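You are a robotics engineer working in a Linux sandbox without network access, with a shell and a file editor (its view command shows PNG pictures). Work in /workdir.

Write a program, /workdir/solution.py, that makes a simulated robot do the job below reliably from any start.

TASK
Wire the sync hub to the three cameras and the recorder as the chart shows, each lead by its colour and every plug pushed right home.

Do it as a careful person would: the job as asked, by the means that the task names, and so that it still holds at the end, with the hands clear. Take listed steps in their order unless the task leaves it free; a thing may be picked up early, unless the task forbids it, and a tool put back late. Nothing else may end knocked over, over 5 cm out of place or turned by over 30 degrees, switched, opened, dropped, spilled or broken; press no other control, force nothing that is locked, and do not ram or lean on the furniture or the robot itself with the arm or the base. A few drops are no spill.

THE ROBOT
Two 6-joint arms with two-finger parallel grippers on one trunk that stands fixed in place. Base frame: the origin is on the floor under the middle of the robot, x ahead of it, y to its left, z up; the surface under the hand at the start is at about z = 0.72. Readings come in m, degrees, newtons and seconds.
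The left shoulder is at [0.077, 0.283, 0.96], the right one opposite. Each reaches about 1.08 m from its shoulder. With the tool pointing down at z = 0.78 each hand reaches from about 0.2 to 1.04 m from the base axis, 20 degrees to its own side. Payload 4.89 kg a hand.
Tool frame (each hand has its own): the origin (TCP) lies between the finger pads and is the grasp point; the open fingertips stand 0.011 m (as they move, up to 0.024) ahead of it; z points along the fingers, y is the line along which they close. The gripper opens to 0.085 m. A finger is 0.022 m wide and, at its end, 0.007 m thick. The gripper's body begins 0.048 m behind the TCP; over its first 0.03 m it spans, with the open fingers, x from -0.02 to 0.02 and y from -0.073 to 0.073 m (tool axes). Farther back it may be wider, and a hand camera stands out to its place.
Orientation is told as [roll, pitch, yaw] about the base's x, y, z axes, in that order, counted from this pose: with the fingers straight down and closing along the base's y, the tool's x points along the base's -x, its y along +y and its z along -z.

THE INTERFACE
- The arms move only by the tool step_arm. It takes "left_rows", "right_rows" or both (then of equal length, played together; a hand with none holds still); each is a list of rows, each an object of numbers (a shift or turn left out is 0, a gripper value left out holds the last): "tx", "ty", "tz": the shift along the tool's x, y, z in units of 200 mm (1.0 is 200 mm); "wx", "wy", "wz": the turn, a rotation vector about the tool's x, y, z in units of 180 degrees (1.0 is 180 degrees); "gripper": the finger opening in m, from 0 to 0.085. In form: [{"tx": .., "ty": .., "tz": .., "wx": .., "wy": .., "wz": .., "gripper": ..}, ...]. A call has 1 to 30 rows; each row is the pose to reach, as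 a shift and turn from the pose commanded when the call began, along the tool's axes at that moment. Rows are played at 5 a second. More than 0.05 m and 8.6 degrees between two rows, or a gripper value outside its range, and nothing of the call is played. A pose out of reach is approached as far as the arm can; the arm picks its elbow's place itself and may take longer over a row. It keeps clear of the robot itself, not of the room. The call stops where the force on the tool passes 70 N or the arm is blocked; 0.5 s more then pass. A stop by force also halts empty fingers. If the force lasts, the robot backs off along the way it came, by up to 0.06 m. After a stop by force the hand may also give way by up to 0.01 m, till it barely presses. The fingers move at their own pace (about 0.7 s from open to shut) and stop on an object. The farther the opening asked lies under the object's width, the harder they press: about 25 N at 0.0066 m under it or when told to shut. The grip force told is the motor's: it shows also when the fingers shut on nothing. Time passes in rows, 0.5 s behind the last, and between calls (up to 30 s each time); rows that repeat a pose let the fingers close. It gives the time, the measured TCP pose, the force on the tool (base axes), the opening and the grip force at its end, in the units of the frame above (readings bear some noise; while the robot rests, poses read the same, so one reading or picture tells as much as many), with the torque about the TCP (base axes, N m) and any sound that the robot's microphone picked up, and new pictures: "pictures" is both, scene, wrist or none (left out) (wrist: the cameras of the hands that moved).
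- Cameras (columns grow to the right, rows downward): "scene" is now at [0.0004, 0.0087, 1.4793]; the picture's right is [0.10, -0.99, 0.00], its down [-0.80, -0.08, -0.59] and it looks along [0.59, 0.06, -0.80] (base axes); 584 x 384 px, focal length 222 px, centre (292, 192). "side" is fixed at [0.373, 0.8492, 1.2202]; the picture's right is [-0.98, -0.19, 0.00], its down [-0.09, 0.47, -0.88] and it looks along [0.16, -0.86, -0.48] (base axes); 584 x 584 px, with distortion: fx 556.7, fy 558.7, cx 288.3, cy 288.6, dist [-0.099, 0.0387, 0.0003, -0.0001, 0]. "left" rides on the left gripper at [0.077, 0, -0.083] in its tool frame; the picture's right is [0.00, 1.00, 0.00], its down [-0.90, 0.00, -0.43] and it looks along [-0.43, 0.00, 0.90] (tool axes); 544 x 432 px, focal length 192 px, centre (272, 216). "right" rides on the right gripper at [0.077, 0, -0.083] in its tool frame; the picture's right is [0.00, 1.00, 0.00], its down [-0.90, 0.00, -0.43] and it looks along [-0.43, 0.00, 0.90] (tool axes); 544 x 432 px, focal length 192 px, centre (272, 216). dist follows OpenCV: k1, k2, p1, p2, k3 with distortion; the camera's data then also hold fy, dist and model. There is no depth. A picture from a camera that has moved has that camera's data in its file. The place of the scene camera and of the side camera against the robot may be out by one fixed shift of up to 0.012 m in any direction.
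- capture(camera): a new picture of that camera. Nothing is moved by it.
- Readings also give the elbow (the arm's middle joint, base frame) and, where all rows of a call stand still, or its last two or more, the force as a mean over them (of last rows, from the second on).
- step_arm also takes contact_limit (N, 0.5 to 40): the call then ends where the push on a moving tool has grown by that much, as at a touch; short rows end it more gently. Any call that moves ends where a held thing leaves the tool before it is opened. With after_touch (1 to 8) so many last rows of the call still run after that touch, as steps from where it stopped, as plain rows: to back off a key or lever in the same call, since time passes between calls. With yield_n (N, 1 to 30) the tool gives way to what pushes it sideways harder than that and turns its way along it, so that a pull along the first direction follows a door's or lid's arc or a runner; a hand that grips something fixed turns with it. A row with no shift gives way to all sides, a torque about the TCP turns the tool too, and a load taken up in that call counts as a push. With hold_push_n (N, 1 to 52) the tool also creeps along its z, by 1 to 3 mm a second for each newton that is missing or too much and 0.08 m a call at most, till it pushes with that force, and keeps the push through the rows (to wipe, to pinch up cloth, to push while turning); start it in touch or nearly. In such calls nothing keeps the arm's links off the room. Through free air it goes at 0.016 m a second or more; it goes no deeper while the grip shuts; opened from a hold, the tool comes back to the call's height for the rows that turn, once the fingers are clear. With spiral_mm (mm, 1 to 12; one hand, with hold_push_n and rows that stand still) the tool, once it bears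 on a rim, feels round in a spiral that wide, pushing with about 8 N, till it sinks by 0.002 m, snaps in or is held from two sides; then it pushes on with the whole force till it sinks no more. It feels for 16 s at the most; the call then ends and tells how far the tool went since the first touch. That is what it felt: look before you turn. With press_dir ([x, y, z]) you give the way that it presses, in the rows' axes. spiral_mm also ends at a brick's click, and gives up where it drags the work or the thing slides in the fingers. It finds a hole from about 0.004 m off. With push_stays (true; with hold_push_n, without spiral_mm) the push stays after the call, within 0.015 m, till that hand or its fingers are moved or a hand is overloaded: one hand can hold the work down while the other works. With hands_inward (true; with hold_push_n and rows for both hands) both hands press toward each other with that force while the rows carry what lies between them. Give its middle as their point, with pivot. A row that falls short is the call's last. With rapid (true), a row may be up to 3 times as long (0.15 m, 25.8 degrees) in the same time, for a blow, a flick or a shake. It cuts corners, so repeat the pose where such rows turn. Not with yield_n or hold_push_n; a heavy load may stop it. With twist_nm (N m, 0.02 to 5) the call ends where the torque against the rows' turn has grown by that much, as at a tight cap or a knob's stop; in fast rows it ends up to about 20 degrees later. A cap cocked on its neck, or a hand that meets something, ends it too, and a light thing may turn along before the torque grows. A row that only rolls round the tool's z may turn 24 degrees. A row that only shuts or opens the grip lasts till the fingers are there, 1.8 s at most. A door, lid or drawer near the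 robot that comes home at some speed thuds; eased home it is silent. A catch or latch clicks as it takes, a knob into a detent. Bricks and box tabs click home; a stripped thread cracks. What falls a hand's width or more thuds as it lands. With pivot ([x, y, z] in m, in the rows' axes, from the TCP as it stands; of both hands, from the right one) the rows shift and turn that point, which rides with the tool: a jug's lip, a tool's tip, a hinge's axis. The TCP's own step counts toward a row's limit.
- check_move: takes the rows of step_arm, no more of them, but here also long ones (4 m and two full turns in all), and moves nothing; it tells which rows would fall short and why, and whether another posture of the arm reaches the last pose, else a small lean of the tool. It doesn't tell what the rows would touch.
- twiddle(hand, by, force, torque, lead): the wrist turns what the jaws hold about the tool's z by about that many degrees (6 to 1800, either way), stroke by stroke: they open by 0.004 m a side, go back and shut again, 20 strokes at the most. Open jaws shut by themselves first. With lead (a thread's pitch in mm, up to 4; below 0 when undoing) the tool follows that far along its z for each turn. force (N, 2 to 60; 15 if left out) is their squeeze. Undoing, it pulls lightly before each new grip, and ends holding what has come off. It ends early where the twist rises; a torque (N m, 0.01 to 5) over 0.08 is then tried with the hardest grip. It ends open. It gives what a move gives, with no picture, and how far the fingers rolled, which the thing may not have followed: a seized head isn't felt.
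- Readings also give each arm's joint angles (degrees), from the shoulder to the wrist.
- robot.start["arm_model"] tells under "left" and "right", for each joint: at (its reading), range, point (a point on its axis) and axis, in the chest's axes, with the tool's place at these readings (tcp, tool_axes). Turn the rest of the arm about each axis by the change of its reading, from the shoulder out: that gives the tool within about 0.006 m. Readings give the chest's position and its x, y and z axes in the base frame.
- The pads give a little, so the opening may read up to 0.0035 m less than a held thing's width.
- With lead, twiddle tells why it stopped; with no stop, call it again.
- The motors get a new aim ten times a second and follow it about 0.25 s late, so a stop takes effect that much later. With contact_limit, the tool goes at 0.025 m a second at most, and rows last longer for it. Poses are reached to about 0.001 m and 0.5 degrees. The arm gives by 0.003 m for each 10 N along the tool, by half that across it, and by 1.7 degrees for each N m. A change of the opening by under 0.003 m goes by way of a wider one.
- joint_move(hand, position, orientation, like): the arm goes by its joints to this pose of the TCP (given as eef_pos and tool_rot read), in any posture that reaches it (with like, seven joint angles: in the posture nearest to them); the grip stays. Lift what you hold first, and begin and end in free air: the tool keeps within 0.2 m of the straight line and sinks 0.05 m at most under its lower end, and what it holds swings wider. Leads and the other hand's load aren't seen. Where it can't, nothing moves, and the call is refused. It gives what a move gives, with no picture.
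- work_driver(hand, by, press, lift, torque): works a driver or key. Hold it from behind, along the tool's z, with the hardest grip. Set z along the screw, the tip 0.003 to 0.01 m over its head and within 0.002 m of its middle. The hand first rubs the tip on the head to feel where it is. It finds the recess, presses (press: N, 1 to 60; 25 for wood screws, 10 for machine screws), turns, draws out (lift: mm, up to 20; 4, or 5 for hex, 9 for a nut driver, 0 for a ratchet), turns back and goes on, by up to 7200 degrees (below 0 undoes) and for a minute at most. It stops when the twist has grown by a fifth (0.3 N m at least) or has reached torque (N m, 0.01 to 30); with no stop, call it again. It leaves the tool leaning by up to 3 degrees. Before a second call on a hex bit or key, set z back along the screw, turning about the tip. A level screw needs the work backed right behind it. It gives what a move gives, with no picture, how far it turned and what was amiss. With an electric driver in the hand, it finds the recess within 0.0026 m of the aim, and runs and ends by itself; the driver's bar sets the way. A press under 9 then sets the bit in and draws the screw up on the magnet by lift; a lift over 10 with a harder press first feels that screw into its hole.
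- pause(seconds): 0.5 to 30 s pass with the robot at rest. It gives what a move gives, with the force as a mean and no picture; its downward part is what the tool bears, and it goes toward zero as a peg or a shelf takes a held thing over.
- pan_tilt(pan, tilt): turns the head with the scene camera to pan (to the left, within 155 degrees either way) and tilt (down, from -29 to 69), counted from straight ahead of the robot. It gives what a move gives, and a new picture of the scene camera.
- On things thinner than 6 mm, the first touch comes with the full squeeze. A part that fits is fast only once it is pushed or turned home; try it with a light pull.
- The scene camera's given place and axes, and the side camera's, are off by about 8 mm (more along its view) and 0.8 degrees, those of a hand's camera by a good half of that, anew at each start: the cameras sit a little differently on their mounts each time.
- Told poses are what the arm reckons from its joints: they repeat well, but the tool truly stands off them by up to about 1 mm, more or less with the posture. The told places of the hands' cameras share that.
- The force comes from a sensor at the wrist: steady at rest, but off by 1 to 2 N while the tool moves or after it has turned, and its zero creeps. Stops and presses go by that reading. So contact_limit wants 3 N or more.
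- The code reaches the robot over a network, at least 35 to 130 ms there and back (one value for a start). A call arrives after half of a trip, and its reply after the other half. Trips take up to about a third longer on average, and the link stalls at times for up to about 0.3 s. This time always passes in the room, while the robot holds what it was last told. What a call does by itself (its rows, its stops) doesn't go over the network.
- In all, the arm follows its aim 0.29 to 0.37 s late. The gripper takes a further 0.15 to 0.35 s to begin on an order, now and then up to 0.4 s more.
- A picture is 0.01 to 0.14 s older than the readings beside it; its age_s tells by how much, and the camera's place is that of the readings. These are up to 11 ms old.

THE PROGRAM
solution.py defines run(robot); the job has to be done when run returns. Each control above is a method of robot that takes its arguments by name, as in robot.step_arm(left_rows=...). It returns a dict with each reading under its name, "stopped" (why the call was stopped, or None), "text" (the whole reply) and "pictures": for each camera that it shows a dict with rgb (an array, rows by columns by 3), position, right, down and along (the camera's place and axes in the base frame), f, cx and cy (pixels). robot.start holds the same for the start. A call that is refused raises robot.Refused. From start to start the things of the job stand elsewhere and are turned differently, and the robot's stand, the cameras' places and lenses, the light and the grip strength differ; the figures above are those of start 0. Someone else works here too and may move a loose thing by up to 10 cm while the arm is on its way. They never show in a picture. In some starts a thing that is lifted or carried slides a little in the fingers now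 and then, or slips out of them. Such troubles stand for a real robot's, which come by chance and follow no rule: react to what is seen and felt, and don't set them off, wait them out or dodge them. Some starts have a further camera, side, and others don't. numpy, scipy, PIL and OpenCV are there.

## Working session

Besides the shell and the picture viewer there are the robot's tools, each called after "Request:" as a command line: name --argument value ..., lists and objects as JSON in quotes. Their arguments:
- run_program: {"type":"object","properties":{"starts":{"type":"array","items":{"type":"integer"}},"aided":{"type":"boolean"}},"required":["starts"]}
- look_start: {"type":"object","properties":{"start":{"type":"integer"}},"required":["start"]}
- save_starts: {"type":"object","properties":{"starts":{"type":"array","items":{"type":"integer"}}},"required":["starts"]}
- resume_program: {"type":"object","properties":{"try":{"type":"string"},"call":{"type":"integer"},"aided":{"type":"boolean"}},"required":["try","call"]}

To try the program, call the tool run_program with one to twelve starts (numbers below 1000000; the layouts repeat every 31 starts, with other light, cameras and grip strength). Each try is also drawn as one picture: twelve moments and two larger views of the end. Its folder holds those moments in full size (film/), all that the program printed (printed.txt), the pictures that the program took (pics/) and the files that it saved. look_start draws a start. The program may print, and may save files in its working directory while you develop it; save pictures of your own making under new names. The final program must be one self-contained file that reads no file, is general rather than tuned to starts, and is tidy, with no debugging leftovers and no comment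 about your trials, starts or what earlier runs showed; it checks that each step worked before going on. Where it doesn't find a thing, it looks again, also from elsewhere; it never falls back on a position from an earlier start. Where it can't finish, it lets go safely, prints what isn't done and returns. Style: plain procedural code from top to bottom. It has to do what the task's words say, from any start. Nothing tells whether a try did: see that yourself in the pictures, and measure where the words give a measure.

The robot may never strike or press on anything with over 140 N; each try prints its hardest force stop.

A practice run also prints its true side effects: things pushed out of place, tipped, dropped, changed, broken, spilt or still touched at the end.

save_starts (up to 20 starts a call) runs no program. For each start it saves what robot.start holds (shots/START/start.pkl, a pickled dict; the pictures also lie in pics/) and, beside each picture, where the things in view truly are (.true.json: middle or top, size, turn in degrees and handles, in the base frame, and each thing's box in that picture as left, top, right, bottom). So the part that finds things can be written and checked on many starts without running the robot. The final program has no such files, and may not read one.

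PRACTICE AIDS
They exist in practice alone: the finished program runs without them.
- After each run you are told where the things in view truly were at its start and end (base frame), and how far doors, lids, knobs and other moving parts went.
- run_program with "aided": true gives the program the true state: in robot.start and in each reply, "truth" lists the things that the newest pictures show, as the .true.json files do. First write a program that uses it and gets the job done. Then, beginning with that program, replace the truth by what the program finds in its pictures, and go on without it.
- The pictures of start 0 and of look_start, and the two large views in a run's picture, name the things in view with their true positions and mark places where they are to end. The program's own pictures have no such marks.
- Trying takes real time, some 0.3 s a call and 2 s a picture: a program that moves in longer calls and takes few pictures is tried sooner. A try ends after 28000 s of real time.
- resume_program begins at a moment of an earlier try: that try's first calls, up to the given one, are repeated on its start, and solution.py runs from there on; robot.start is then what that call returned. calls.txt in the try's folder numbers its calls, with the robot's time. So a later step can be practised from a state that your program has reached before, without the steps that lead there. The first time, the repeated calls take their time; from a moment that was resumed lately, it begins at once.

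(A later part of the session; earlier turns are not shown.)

Request:
run_program --starts '[102,103,104,105,106,107,108,109,110,111,112,113]' --aided true

```text
start 102: the program ran to its end; ended at 533 s after 309 calls; force stops 0; side effects: none; picture: runs/019_start102/film.png
truly, at the start (base frame, m): red sync lead middle [0.484, -0.04, 0.723]; red plug middle [0.455, 0.207, 0.727], turned 7.0 degrees; red plug middle [0.513, -0.287, 0.727], turned -173.0 degrees; white sync lead middle [0.562, 0.089, 0.723]; white plug middle [0.574, 0.336, 0.727], turned -2.0 degrees; white plug middle [0.545, -0.156, 0.727], turned 176.0 degrees; yellow sync lead middle [0.577, -0.063, 0.723]; yellow plug middle [0.593, 0.185, 0.727], turned -3.0 degrees; yellow plug middle [0.563, -0.312, 0.727], turned 177.0 degrees; black sync lead middle [0.688, 0.066, 0.723]; black plug middle [0.717, 0.307, 0.727], turned 2.0 degrees; black plug middle [0.649, -0.175, 0.727], turned 179.0 degrees; green sync lead middle [0.69, -0.032, 0.724]; green plug middle [0.689, 0.215, 0.727], turned 5.0 degrees; green plug middle [0.664, -0.279, 0.727], turned 175.0 degrees; round bubble level middle [0.575, 0.397, 0.729], turned 0.0 degrees
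truly, at the end (base frame, m): red sync lead middle [0.806, 0.122, 0.841]; red plug middle [0.767, 0.26, 0.775], turned 59.0 degrees; red plug middle [0.767, 0.043, 0.775], turned -179.0 degrees; white sync lead middle [0.811, -0.12, 0.785]; white plug middle [0.767, -0.247, 0.778], turned 179.0 degrees; white plug middle [0.767, -0.043, 0.778], turned 0.0 degrees; yellow sync lead middle [0.832, -0.03, 0.838]; yellow plug middle [0.767, 0.086, 0.775], turned 0.0 degrees; yellow plug middle [0.767, -0.167, 0.775], turned 120.0 degrees; black sync lead middle [0.791, -0.153, 0.818]; black plug middle [0.767, -0.086, 0.777], turned -1.0 degrees; black plug middle [0.766, -0.294, 0.778], turned 121.0 degrees; green sync lead middle [0.82, 0.059, 0.804]; green plug middle [0.767, 0.0, 0.775], turned 180.0 degrees; green plug middle [0.767, 0.17, 0.775], turned 60.0 degrees; white pattern block middle [0.511, 0.525, 0.732], turned -90.0 degrees
All five leads are plugged in.

start 103: the program ran to its end; ended at 541 s after 319 calls; force stops 0; side effects: none; picture: runs/019_start103/film.png
truly, at the start (base frame, m): red sync lead middle [0.422, -0.005, 0.723]; red plug middle [0.431, 0.243, 0.727], turned -2.0 degrees; red plug middle [0.413, -0.254, 0.727], turned 178.0 degrees; white sync lead middle [0.494, 0.033, 0.723]; white plug middle [0.488, 0.28, 0.727], turned 1.0 degrees; white plug middle [0.501, -0.213, 0.727], turned -179.0 degrees; yellow sync lead middle [0.623, -0.046, 0.723]; yellow plug middle [0.589, 0.198, 0.727], turned 0.0 degrees; yellow plug middle [0.68, -0.289, 0.727], turned -167.0 degrees; black sync lead middle [0.567, 0.123, 0.723]; black plug middle [0.544, 0.369, 0.727], turned 6.0 degrees; black plug middle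 [0.591, -0.122, 0.727], turned -175.0 degrees; green sync lead middle [0.644, 0.064, 0.724]; green plug middle [0.629, 0.311, 0.727], turned 5.0 degrees; green plug middle [0.627, -0.184, 0.728], turned 179.0 degrees; round bubble level middle [0.525, 0.447, 0.729], turned 0.0 degrees
truly, at the end (base frame, m): red sync lead middle [0.76, 0.174, 0.828]; red plug middle [0.717, 0.31, 0.775], turned 59.0 degrees; red plug middle [0.717, 0.093, 0.775], turned 179.0 degrees; white sync lead middle [0.758, -0.071, 0.788]; white plug middle [0.716, 0.007, 0.778], turned 0.0 degrees; white plug middle [0.717, -0.197, 0.778], turned -180.0 degrees; yellow sync lead middle [0.777, 0.015, 0.81]; yellow plug middle [0.717, -0.117, 0.775], turned 120.0 degrees; yellow plug middle [0.717, 0.136, 0.775], turned 0.0 degrees; black sync lead middle [0.738, -0.113, 0.8]; black plug middle [0.716, -0.036, 0.777], turned -1.0 degrees; black plug middle [0.716, -0.244, 0.778], turned 120.0 degrees; green sync lead middle [0.764, 0.126, 0.781]; green plug middle [0.717, 0.22, 0.775], turned 59.0 degrees; green plug middle [0.717, 0.05, 0.775], turned -90.0 degrees; white pattern block middle [0.461, 0.575, 0.732], turned -90.0 degrees
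All five leads are plugged in.

start 104: the program ran to its end; ended at 539 s after 319 calls; force stops 0; side effects: none; picture: runs/019_start104/film.png
truly, at the start (base frame, m): red sync lead middle [0.6, -0.045, 0.724]; red plug middle [0.618, 0.203, 0.727], turned -4.0 degrees; red plug middle [0.576, -0.292, 0.727], turned 175.0 degrees; white sync lead middle [0.511, 0.042, 0.723]; white plug middle [0.49, 0.288, 0.727], turned 5.0 degrees; white plug middle [0.532, -0.203, 0.727], turned -175.0 degrees; yellow sync lead middle [0.598, 0.077, 0.723]; yellow plug middle [0.6, 0.325, 0.727], turned 0.0 degrees; yellow plug middle [0.61, -0.171, 0.728], turned -173.0 degrees; black sync lead middle [0.662, 0.111, 0.723]; black plug middle [0.655, 0.358, 0.727], turned 2.0 degrees; black plug middle [0.67, -0.136, 0.727], turned -178.0 degrees; green sync lead middle [0.703, -0.038, 0.723]; green plug middle [0.697, 0.212, 0.727], turned 1.0 degrees; green plug middle [0.706, -0.286, 0.727], turned -179.0 degrees; yellow pattern block middle [0.511, 0.447, 0.732], turned -86.0 degrees
truly, at the end (base frame, m): red sync lead middle [0.835, 0.182, 0.827]; red plug middle [0.767, 0.31, 0.775], turned 59.0 degrees; red plug middle [0.767, 0.093, 0.775], turned -180.0 degrees; white sync lead middle [0.808, -0.075, 0.788]; white plug middle [0.767, 0.007, 0.778], turned 1.0 degrees; white plug middle [0.767, -0.198, 0.778], turned 180.0 degrees; yellow sync lead middle [0.834, 0.02, 0.835]; yellow plug middle [0.767, 0.136, 0.775], turned -1.0 degrees; yellow plug middle [0.767, -0.117, 0.775], turned 121.0 degrees; black sync lead middle [0.726, -0.144, 0.784]; black plug middle [0.767, -0.243, 0.778], turned 121.0 degrees; black plug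 middle [0.766, -0.036, 0.778], turned -90.0 degrees; green sync lead middle [0.828, 0.113, 0.807]; green plug middle [0.767, 0.22, 0.775], turned 59.0 degrees; green plug middle [0.767, 0.05, 0.775], turned -179.0 degrees; white pattern block middle [0.511, 0.575, 0.732], turned -90.0 degrees
All five leads are plugged in.

start 105: the program ran to its end; ended at 522 s after 306 calls; force stops 0; side effects: none; picture: runs/019_start105/film.png
truly, at the start (base frame, m): red sync lead middle [0.495, 0.069, 0.723]; red plug middle [0.469, 0.317, 0.727], turned 6.0 degrees; red plug middle [0.521, -0.179, 0.727], turned -174.0 degrees; white sync lead middle [0.578, -0.002, 0.723]; white plug middle [0.582, 0.244, 0.727], turned -1.0 degrees; white plug middle [0.576, -0.248, 0.727], turned 179.0 degrees; yellow sync lead middle [0.602, -0.085, 0.723]; yellow plug middle [0.6, 0.164, 0.727], turned 1.0 degrees; yellow plug middle [0.605, -0.334, 0.727], turned -179.0 degrees; black sync lead middle [0.624, 0.061, 0.723]; black plug middle [0.626, 0.308, 0.727], turned -2.0 degrees; black plug middle [0.623, -0.186, 0.727], turned 180.0 degrees; green sync lead middle [0.656, -0.022, 0.723]; green plug middle [0.649, 0.227, 0.727], turned -2.0 degrees; green plug middle [0.684, -0.269, 0.727], turned -172.0 degrees; round bubble level middle [0.575, 0.397, 0.729], turned 0.0 degrees
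truly, at the end (base frame, m): red sync lead middle [0.806, 0.122, 0.838]; red plug middle [0.767, 0.043, 0.775], turned -180.0 degrees; red plug middle [0.767, 0.26, 0.775], turned 59.0 degrees; white sync lead middle [0.811, -0.123, 0.788]; white plug middle [0.767, -0.043, 0.778], turned 0.0 degrees; white plug middle [0.767, -0.247, 0.778], turned 179.0 degrees; yellow sync lead middle [0.836, -0.031, 0.831]; yellow plug middle [0.767, 0.086, 0.775], turned 89.0 degrees; yellow plug middle [0.767, -0.167, 0.775], turned 120.0 degrees; black sync lead middle [0.793, -0.154, 0.819]; black plug middle [0.766, -0.086, 0.777], turned -1.0 degrees; black plug middle [0.766, -0.294, 0.778], turned 119.0 degrees; green sync lead middle [0.827, 0.061, 0.806]; green plug middle [0.767, 0.17, 0.775], turned 59.0 degrees; green plug middle [0.767, 0.0, 0.775], turned -180.0 degrees; white pattern block middle [0.511, 0.525, 0.732], turned -90.0 degrees
All five leads are plugged in.

start 106: the program ran to its end; ended at 555 s after 306 calls; force stops 0; side effects: none; picture: runs/019_start106/film.png
truly, at the start (base frame, m): red sync lead middle [0.574, -0.251, 0.723]; red plug middle [0.62, -0.007, 0.727], turned -11.0 degrees; red plug middle [0.527, -0.496, 0.727], turned 169.0 degrees; white sync lead middle [0.651, -0.109, 0.723]; white plug middle [0.644, 0.138, 0.727], turned 2.0 degrees; white plug middle [0.66, -0.355, 0.727], turned -178.0 degrees; yellow sync lead middle [0.706, -0.24, 0.723]; yellow plug middle [0.703, 0.009, 0.727], turned 1.0 degrees; yellow plug middle [0.71, -0.489, 0.727], turned -179.0 degrees; black sync lead middle [0.77, -0.156, 0.723]; black plug middle [0.803, 0.083, 0.727], turned 6.0 degrees; black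 plug middle [0.745, -0.394, 0.727], turned -174.0 degrees; green sync lead middle [0.78, -0.246, 0.724]; green plug middle [0.742, -0.001, 0.727], turned 16.0 degrees; green plug middle [0.786, -0.494, 0.727], turned -177.0 degrees; yellow pattern block middle [0.611, 0.197, 0.732], turned -86.0 degrees
truly, at the end (base frame, m): red sync lead middle [0.936, -0.069, 0.831]; red plug middle [0.867, 0.06, 0.775], turned 59.0 degrees; red plug middle [0.867, -0.157, 0.775], turned 179.0 degrees; white sync lead middle [0.915, -0.329, 0.795]; white plug middle [0.867, -0.447, 0.778], turned 179.0 degrees; white plug middle [0.867, -0.242, 0.778], turned 0.0 degrees; yellow sync lead middle [0.936, -0.234, 0.837]; yellow plug middle [0.867, -0.114, 0.775], turned 0.0 degrees; yellow plug middle [0.867, -0.367, 0.775], turned 120.0 degrees; black sync lead middle [0.889, -0.362, 0.8]; black plug middle [0.867, -0.286, 0.777], turned 0.0 degrees; black plug middle [0.866, -0.494, 0.778], turned 120.0 degrees; green sync lead middle [0.928, -0.139, 0.807]; green plug middle [0.867, -0.03, 0.775], turned 58.0 degrees; green plug middle [0.867, -0.2, 0.775], turned 179.0 degrees; white pattern block middle [0.611, 0.325, 0.732], turned -90.0 degrees
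All five leads are plugged in.

start 107: the program ran to its end; ended at 498 s after 306 calls; force stops 0; side effects: none; picture: runs/019_start107/film.png
truly, at the start (base frame, m): red sync lead middle [0.464, -0.034, 0.723]; red plug middle [0.459, 0.215, 0.727], turned 1.0 degrees; red plug middle [0.469, -0.283, 0.727], turned -179.0 degrees; white sync lead middle [0.48, 0.053, 0.723]; white plug middle [0.472, 0.299, 0.727], turned 2.0 degrees; white plug middle [0.489, -0.193, 0.727], turned -178.0 degrees; yellow sync lead middle [0.593, -0.074, 0.723]; yellow plug middle [0.574, 0.174, 0.727], turned 5.0 degrees; yellow plug middle [0.615, -0.322, 0.727], turned -175.0 degrees; black sync lead middle [0.637, 0.105, 0.724]; black plug middle [0.661, 0.35, 0.727], turned -7.0 degrees; black plug middle [0.606, -0.139, 0.727], turned 174.0 degrees; green sync lead middle [0.631, 0.093, 0.723]; green plug middle [0.614, 0.336, 0.727], turned -14.0 degrees; green plug middle [0.648, -0.145, 0.727], turned 163.0 degrees; round bubble level middle [0.525, 0.447, 0.729], turned 0.0 degrees
truly, at the end (base frame, m): red sync lead middle [0.756, 0.174, 0.841]; red plug middle [0.717, 0.31, 0.775], turned 59.0 degrees; red plug middle [0.717, 0.093, 0.775], turned 180.0 degrees; white sync lead middle [0.764, -0.073, 0.782]; white plug middle [0.717, -0.198, 0.778], turned 179.0 degrees; white plug middle [0.717, 0.007, 0.778], turned 0.0 degrees; yellow sync lead middle [0.78, 0.022, 0.83]; yellow plug middle [0.717, 0.136, 0.775], turned 0.0 degrees; yellow plug middle [0.717, -0.117, 0.775], turned 120.0 degrees; black sync lead middle [0.742, -0.108, 0.816]; black plug middle [0.717, -0.036, 0.777], turned 0.0 degrees; black plug middle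 [0.716, -0.244, 0.778], turned 120.0 degrees; green sync lead middle [0.777, 0.116, 0.806]; green plug middle [0.717, 0.22, 0.775], turned 60.0 degrees; green plug middle [0.717, 0.05, 0.775], turned 180.0 degrees; white pattern block middle [0.461, 0.575, 0.732], turned -90.0 degrees
All five leads are plugged in.

start 108: the program ran to its end; ended at 524 s after 319 calls; force stops 0; side effects: none; picture: runs/019_start108/film.png
truly, at the start (base frame, m): red sync lead middle [0.534, -0.008, 0.724]; red plug middle [0.479, 0.225, 0.727], turned -4.0 degrees; red plug middle [0.585, -0.241, 0.727], turned 175.0 degrees; white sync lead middle [0.523, 0.047, 0.723]; white plug middle [0.542, 0.293, 0.727], turned -4.0 degrees; white plug middle [0.504, -0.198, 0.727], turned 176.0 degrees; yellow sync lead middle [0.638, -0.044, 0.724]; yellow plug middle [0.588, 0.199, 0.727], turned 11.0 degrees; yellow plug middle [0.692, -0.285, 0.727], turned -164.0 degrees; black sync lead middle [0.645, 0.176, 0.723]; black plug middle [0.654, 0.42, 0.727], turned -5.0 degrees; black plug middle [0.605, -0.067, 0.727], turned 167.0 degrees; green sync lead middle [0.687, 0.054, 0.723]; green plug middle [0.695, 0.302, 0.727], turned -1.0 degrees; green plug middle [0.682, -0.195, 0.727], turned 179.0 degrees; yellow pattern block middle [0.511, 0.497, 0.732], turned -86.0 degrees
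truly, at the end (base frame, m): red sync lead middle [0.84, 0.237, 0.838]; red plug middle [0.767, 0.36, 0.775], turned 60.0 degrees; red plug middle [0.767, 0.143, 0.775], turned -180.0 degrees; white sync lead middle [0.811, -0.025, 0.791]; white plug middle [0.767, 0.057, 0.778], turned 0.0 degrees; white plug middle [0.768, -0.147, 0.778], turned 180.0 degrees; yellow sync lead middle [0.752, 0.055, 0.803]; yellow plug middle [0.767, -0.067, 0.775], turned 120.0 degrees; yellow plug middle [0.767, 0.186, 0.775], turned -91.0 degrees; black sync lead middle [0.793, -0.06, 0.822]; black plug middle [0.765, 0.012, 0.779], turned -2.0 degrees; black plug middle [0.767, -0.193, 0.777], turned 121.0 degrees; green sync lead middle [0.827, 0.162, 0.805]; green plug middle [0.767, 0.27, 0.775], turned 60.0 degrees; green plug middle [0.767, 0.1, 0.775], turned -180.0 degrees; white pattern block middle [0.511, 0.625, 0.732], turned -90.0 degrees
All five leads are plugged in.

start 109: the program ran to its end; ended at 550 s after 321 calls; force stops 0; side effects: none; picture: runs/019_start109/film.png
truly, at the start (base frame, m): red sync lead middle [0.592, -0.429, 0.723]; red plug middle [0.547, -0.184, 0.727], turned 10.0 degrees; red plug middle [0.637, -0.674, 0.727], turned -170.0 degrees; white sync lead middle [0.669, -0.291, 0.723]; white plug middle [0.704, -0.046, 0.727], turned -8.0 degrees; white plug middle [0.635, -0.535, 0.727], turned 172.0 degrees; yellow sync lead middle [0.741, -0.429, 0.723]; yellow plug middle [0.724, -0.181, 0.727], turned 4.0 degrees; yellow plug middle [0.759, -0.678, 0.727], turned -176.0 degrees; black sync lead middle [0.778, -0.251, 0.723]; black plug middle [0.79, -0.008, 0.727], turned 4.0 degrees; black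 plug middle [0.758, -0.494, 0.727], turned 176.0 degrees; green sync lead middle [0.801, -0.34, 0.724]; green plug middle [0.75, -0.104, 0.728], turned 25.0 degrees; green plug middle [0.782, -0.585, 0.727], turned 174.0 degrees; yellow pattern block middle [0.611, 0.097, 0.732], turned -86.0 degrees
truly, at the end (base frame, m): red sync lead middle [0.934, -0.172, 0.827]; red plug middle [0.867, -0.257, 0.775], turned 180.0 degrees; red plug middle [0.867, -0.04, 0.775], turned 60.0 degrees; white sync lead middle [0.911, -0.42, 0.785]; white plug middle [0.867, -0.547, 0.778], turned 179.0 degrees; white plug middle [0.866, -0.343, 0.778], turned 1.0 degrees; yellow sync lead middle [0.929, -0.327, 0.833]; yellow plug middle [0.867, -0.214, 0.775], turned 0.0 degrees; yellow plug middle [0.867, -0.467, 0.775], turned 121.0 degrees; black sync lead middle [0.885, -0.456, 0.805]; black plug middle [0.867, -0.386, 0.777], turned 0.0 degrees; black plug middle [0.867, -0.593, 0.777], turned 120.0 degrees; green sync lead middle [0.913, -0.226, 0.78]; green plug middle [0.867, -0.13, 0.775], turned 60.0 degrees; green plug middle [0.867, -0.3, 0.775], turned -90.0 degrees; white pattern block middle [0.611, 0.225, 0.732], turned -90.0 degrees
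All five leads are plugged in.

start 110: the program ran to its end; ended at 528 s after 307 calls; force stops 0; side effects: none; picture: runs/019_start110/film.png
truly, at the start (base frame, m): red sync lead middle [0.532, -0.036, 0.723]; red plug middle [0.492, 0.203, 0.727], turned -4.0 degrees; red plug middle [0.56, -0.276, 0.727], turned 175.0 degrees; white sync lead middle [0.526, 0.049, 0.724]; white plug middle [0.505, 0.292, 0.727], turned 3.0 degrees; white plug middle [0.53, -0.193, 0.727], turned -175.0 degrees; yellow sync lead middle [0.687, -0.073, 0.724]; yellow plug middle [0.668, 0.173, 0.727], turned 0.0 degrees; yellow plug middle [0.707, -0.321, 0.727], turned -176.0 degrees; black sync lead middle [0.646, 0.155, 0.723]; black plug middle [0.65, 0.401, 0.727], turned -1.0 degrees; black plug middle [0.642, -0.092, 0.727], turned 179.0 degrees; green sync lead middle [0.677, 0.074, 0.723]; green plug middle [0.692, 0.322, 0.727], turned -3.0 degrees; green plug middle [0.668, -0.174, 0.727], turned -177.0 degrees; yellow pattern block middle [0.511, 0.447, 0.732], turned -86.0 degrees
truly, at the end (base frame, m): red sync lead middle [0.824, 0.175, 0.811]; red plug middle [0.767, 0.31, 0.775], turned 59.0 degrees; red plug middle [0.767, 0.093, 0.775], turned 179.0 degrees; white sync lead middle [0.808, -0.072, 0.788]; white plug middle [0.768, 0.007, 0.778], turned 0.0 degrees; white plug middle [0.767, -0.197, 0.778], turned 180.0 degrees; yellow sync lead middle [0.834, 0.017, 0.819]; yellow plug middle [0.767, -0.117, 0.775], turned 120.0 degrees; yellow plug middle [0.767, 0.136, 0.775], turned 0.0 degrees; black sync lead middle [0.788, -0.113, 0.801]; black plug middle [0.766, -0.036, 0.777], turned -1.0 degrees; black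 plug middle [0.766, -0.244, 0.778], turned 120.0 degrees; green sync lead middle [0.818, 0.107, 0.799]; green plug middle [0.767, 0.05, 0.775], turned 179.0 degrees; green plug middle [0.767, 0.22, 0.775], turned 60.0 degrees; white pattern block middle [0.511, 0.575, 0.732], turned -90.0 degrees
All five leads are plugged in.

start 111: the program ran to its end; ended at 570 s after 321 calls; force stops 0; side effects: none; picture: runs/019_start111/film.png
truly, at the start (base frame, m): red sync lead middle [0.464, 0.007, 0.723]; red plug middle [0.426, 0.253, 0.727], turned 9.0 degrees; red plug middle [0.503, -0.239, 0.727], turned -171.0 degrees; white sync lead middle [0.587, 0.093, 0.723]; white plug middle [0.556, 0.338, 0.727], turned 7.0 degrees; white plug middle [0.619, -0.151, 0.727], turned -173.0 degrees; yellow sync lead middle [0.573, -0.063, 0.723]; yellow plug middle [0.596, 0.184, 0.728], turned -5.0 degrees; yellow plug middle [0.552, -0.311, 0.727], turned 175.0 degrees; black sync lead middle [0.698, -0.108, 0.724]; black plug middle [0.646, 0.132, 0.727], turned 9.0 degrees; black plug middle [0.731, -0.352, 0.727], turned -177.0 degrees; green sync lead middle [0.695, -0.071, 0.723]; green plug middle [0.713, 0.175, 0.727], turned 1.0 degrees; green plug middle [0.677, -0.317, 0.727], turned 177.0 degrees; round bubble level middle [0.575, 0.397, 0.729], turned 0.0 degrees
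truly, at the end (base frame, m): red sync lead middle [0.803, 0.123, 0.845]; red plug middle [0.767, 0.26, 0.775], turned 59.0 degrees; red plug middle [0.767, 0.043, 0.775], turned 180.0 degrees; white sync lead middle [0.806, -0.129, 0.803]; white plug middle [0.767, -0.043, 0.777], turned 0.0 degrees; white plug middle [0.767, -0.247, 0.778], turned -180.0 degrees; yellow sync lead middle [0.773, -0.027, 0.841]; yellow plug middle [0.767, 0.086, 0.775], turned 0.0 degrees; yellow plug middle [0.767, -0.167, 0.775], turned 120.0 degrees; black sync lead middle [0.778, -0.17, 0.805]; black plug middle [0.766, -0.293, 0.778], turned 120.0 degrees; black plug middle [0.767, -0.086, 0.777], turned -1.0 degrees; green sync lead middle [0.814, 0.077, 0.78]; green plug middle [0.767, 0.17, 0.775], turned 60.0 degrees; green plug middle [0.767, 0.0, 0.775], turned -90.0 degrees; white pattern block middle [0.511, 0.525, 0.732], turned -90.0 degrees
All five leads are plugged in.

start 112: the program ran to its end; ended at 508 s after 307 calls; force stops 0; side effects: none; picture: runs/019_start112/film.png
truly, at the start (base frame, m): red sync lead middle [0.487, 0.004, 0.723]; red plug middle [0.476, 0.252, 0.727], turned 2.0 degrees; red plug middle [0.497, -0.245, 0.727], turned -178.0 degrees; white sync lead middle [0.56, 0.089, 0.723]; white plug middle [0.552, 0.336, 0.727], turned 2.0 degrees; white plug middle [0.57, -0.157, 0.727], turned -178.0 degrees; yellow sync lead middle [0.636, -0.096, 0.723]; yellow plug middle [0.668, 0.151, 0.727], turned -6.0 degrees; yellow plug middle [0.603, -0.343, 0.727], turned 172.0 degrees; black sync lead middle [0.653, 0.134, 0.723]; black plug middle [0.684, 0.378, 0.727], turned -8.0 degrees; black plug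 middle [0.625, -0.112, 0.727], turned 173.0 degrees; green sync lead middle [0.669, -0.003, 0.723]; green plug middle [0.684, 0.244, 0.727], turned 4.0 degrees; green plug middle [0.647, -0.251, 0.727], turned 176.0 degrees; round bubble level middle [0.575, 0.447, 0.729], turned 0.0 degrees
truly, at the end (base frame, m): red sync lead middle [0.807, 0.172, 0.837]; red plug middle [0.767, 0.31, 0.775], turned 59.0 degrees; red plug middle [0.767, 0.093, 0.775], turned 180.0 degrees; white sync lead middle [0.808, -0.073, 0.788]; white plug middle [0.767, 0.007, 0.778], turned 0.0 degrees; white plug middle [0.767, -0.197, 0.778], turned 180.0 degrees; yellow sync lead middle [0.833, 0.02, 0.834]; yellow plug middle [0.767, 0.136, 0.775], turned 0.0 degrees; yellow plug middle [0.767, -0.117, 0.775], turned 121.0 degrees; black sync lead middle [0.788, -0.11, 0.8]; black plug middle [0.767, -0.036, 0.777], turned 0.0 degrees; black plug middle [0.767, -0.243, 0.777], turned 120.0 degrees; green sync lead middle [0.815, 0.112, 0.784]; green plug middle [0.767, 0.05, 0.775], turned 180.0 degrees; green plug middle [0.767, 0.22, 0.775], turned 60.0 degrees; white pattern block middle [0.511, 0.575, 0.732], turned -90.0 degrees
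All five leads are plugged in.

start 113: the program ran to its end; ended at 536 s after 317 calls; force stops 0; side effects: none; picture: runs/019_start113/film.png
truly, at the start (base frame, m): red sync lead middle [0.476, 0.038, 0.723]; red plug middle [0.497, 0.286, 0.727], turned -5.0 degrees; red plug middle [0.456, -0.21, 0.727], turned 175.0 degrees; white sync lead middle [0.549, 0.091, 0.723]; white plug middle [0.535, 0.337, 0.727], turned 3.0 degrees; white plug middle [0.564, -0.155, 0.727], turned -177.0 degrees; yellow sync lead middle [0.602, 0.03, 0.723]; yellow plug middle [0.591, 0.279, 0.727], turned 3.0 degrees; yellow plug middle [0.615, -0.219, 0.727], turned -177.0 degrees; black sync lead middle [0.655, 0.212, 0.723]; black plug middle [0.69, 0.456, 0.727], turned -8.0 degrees; black plug middle [0.62, -0.032, 0.727], turned 172.0 degrees; green sync lead middle [0.718, -0.004, 0.723]; green plug middle [0.709, 0.245, 0.727], turned 2.0 degrees; green plug middle [0.726, -0.252, 0.727], turned -178.0 degrees; round bubble level middle [0.575, 0.497, 0.729], turned 0.0 degrees
truly, at the end (base frame, m): red sync lead middle [0.806, 0.223, 0.839]; red plug middle [0.767, 0.36, 0.775], turned 60.0 degrees; red plug middle [0.767, 0.143, 0.775], turned 180.0 degrees; white sync lead middle [0.81, -0.023, 0.788]; white plug middle [0.767, 0.057, 0.778], turned 0.0 degrees; white plug middle [0.767, -0.147, 0.778], turned -180.0 degrees; yellow sync lead middle [0.833, 0.069, 0.83]; yellow plug middle [0.767, 0.186, 0.775], turned 0.0 degrees; yellow plug middle [0.767, -0.067, 0.775], turned 120.0 degrees; black sync lead middle [0.787, -0.059, 0.8]; black plug middle [0.766, 0.014, 0.777], turned -1.0 degrees; black plug middle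 [0.766, -0.193, 0.777], turned 121.0 degrees; green sync lead middle [0.828, 0.163, 0.804]; green plug middle [0.767, 0.27, 0.775], turned 60.0 degrees; green plug middle [0.767, 0.1, 0.775], turned -180.0 degrees; white pattern block middle [0.511, 0.625, 0.732], turned -90.0 degrees
All five leads are plugged in.
```

```bash
cd /workdir && cp -r src v/src_019 && wc -l src/*.py && ls runs | tail -30
```

```text
   55 src/dev.py
   22 src/e1.py
   40 src/e2.py
   34 src/e3.py
   42 src/e4.py
   15 src/e_common.py
   51 src/exp_base.py
  168 src/p1_base.py
  227 src/p2_row.py
  137 src/p3_plugs.py
   20 src/p3_truth.py
  360 src/p4_job.py
  124 src/proto.py
   12 src/x.py
 1307 total
017_start82
017_start83
017_start84
017_start85
017_start87
017_start88
018_start100
018_start101
018_start89
018_start90
018_start91
018_start92
018_start94
018_start95
018_start96
018_start97
018_start98
018_start99
019_start102
019_start103
019_start104
019_start105
019_start106
019_start107
019_start108
019_start109
019_start110
019_start111
019_start112
019_start113
```

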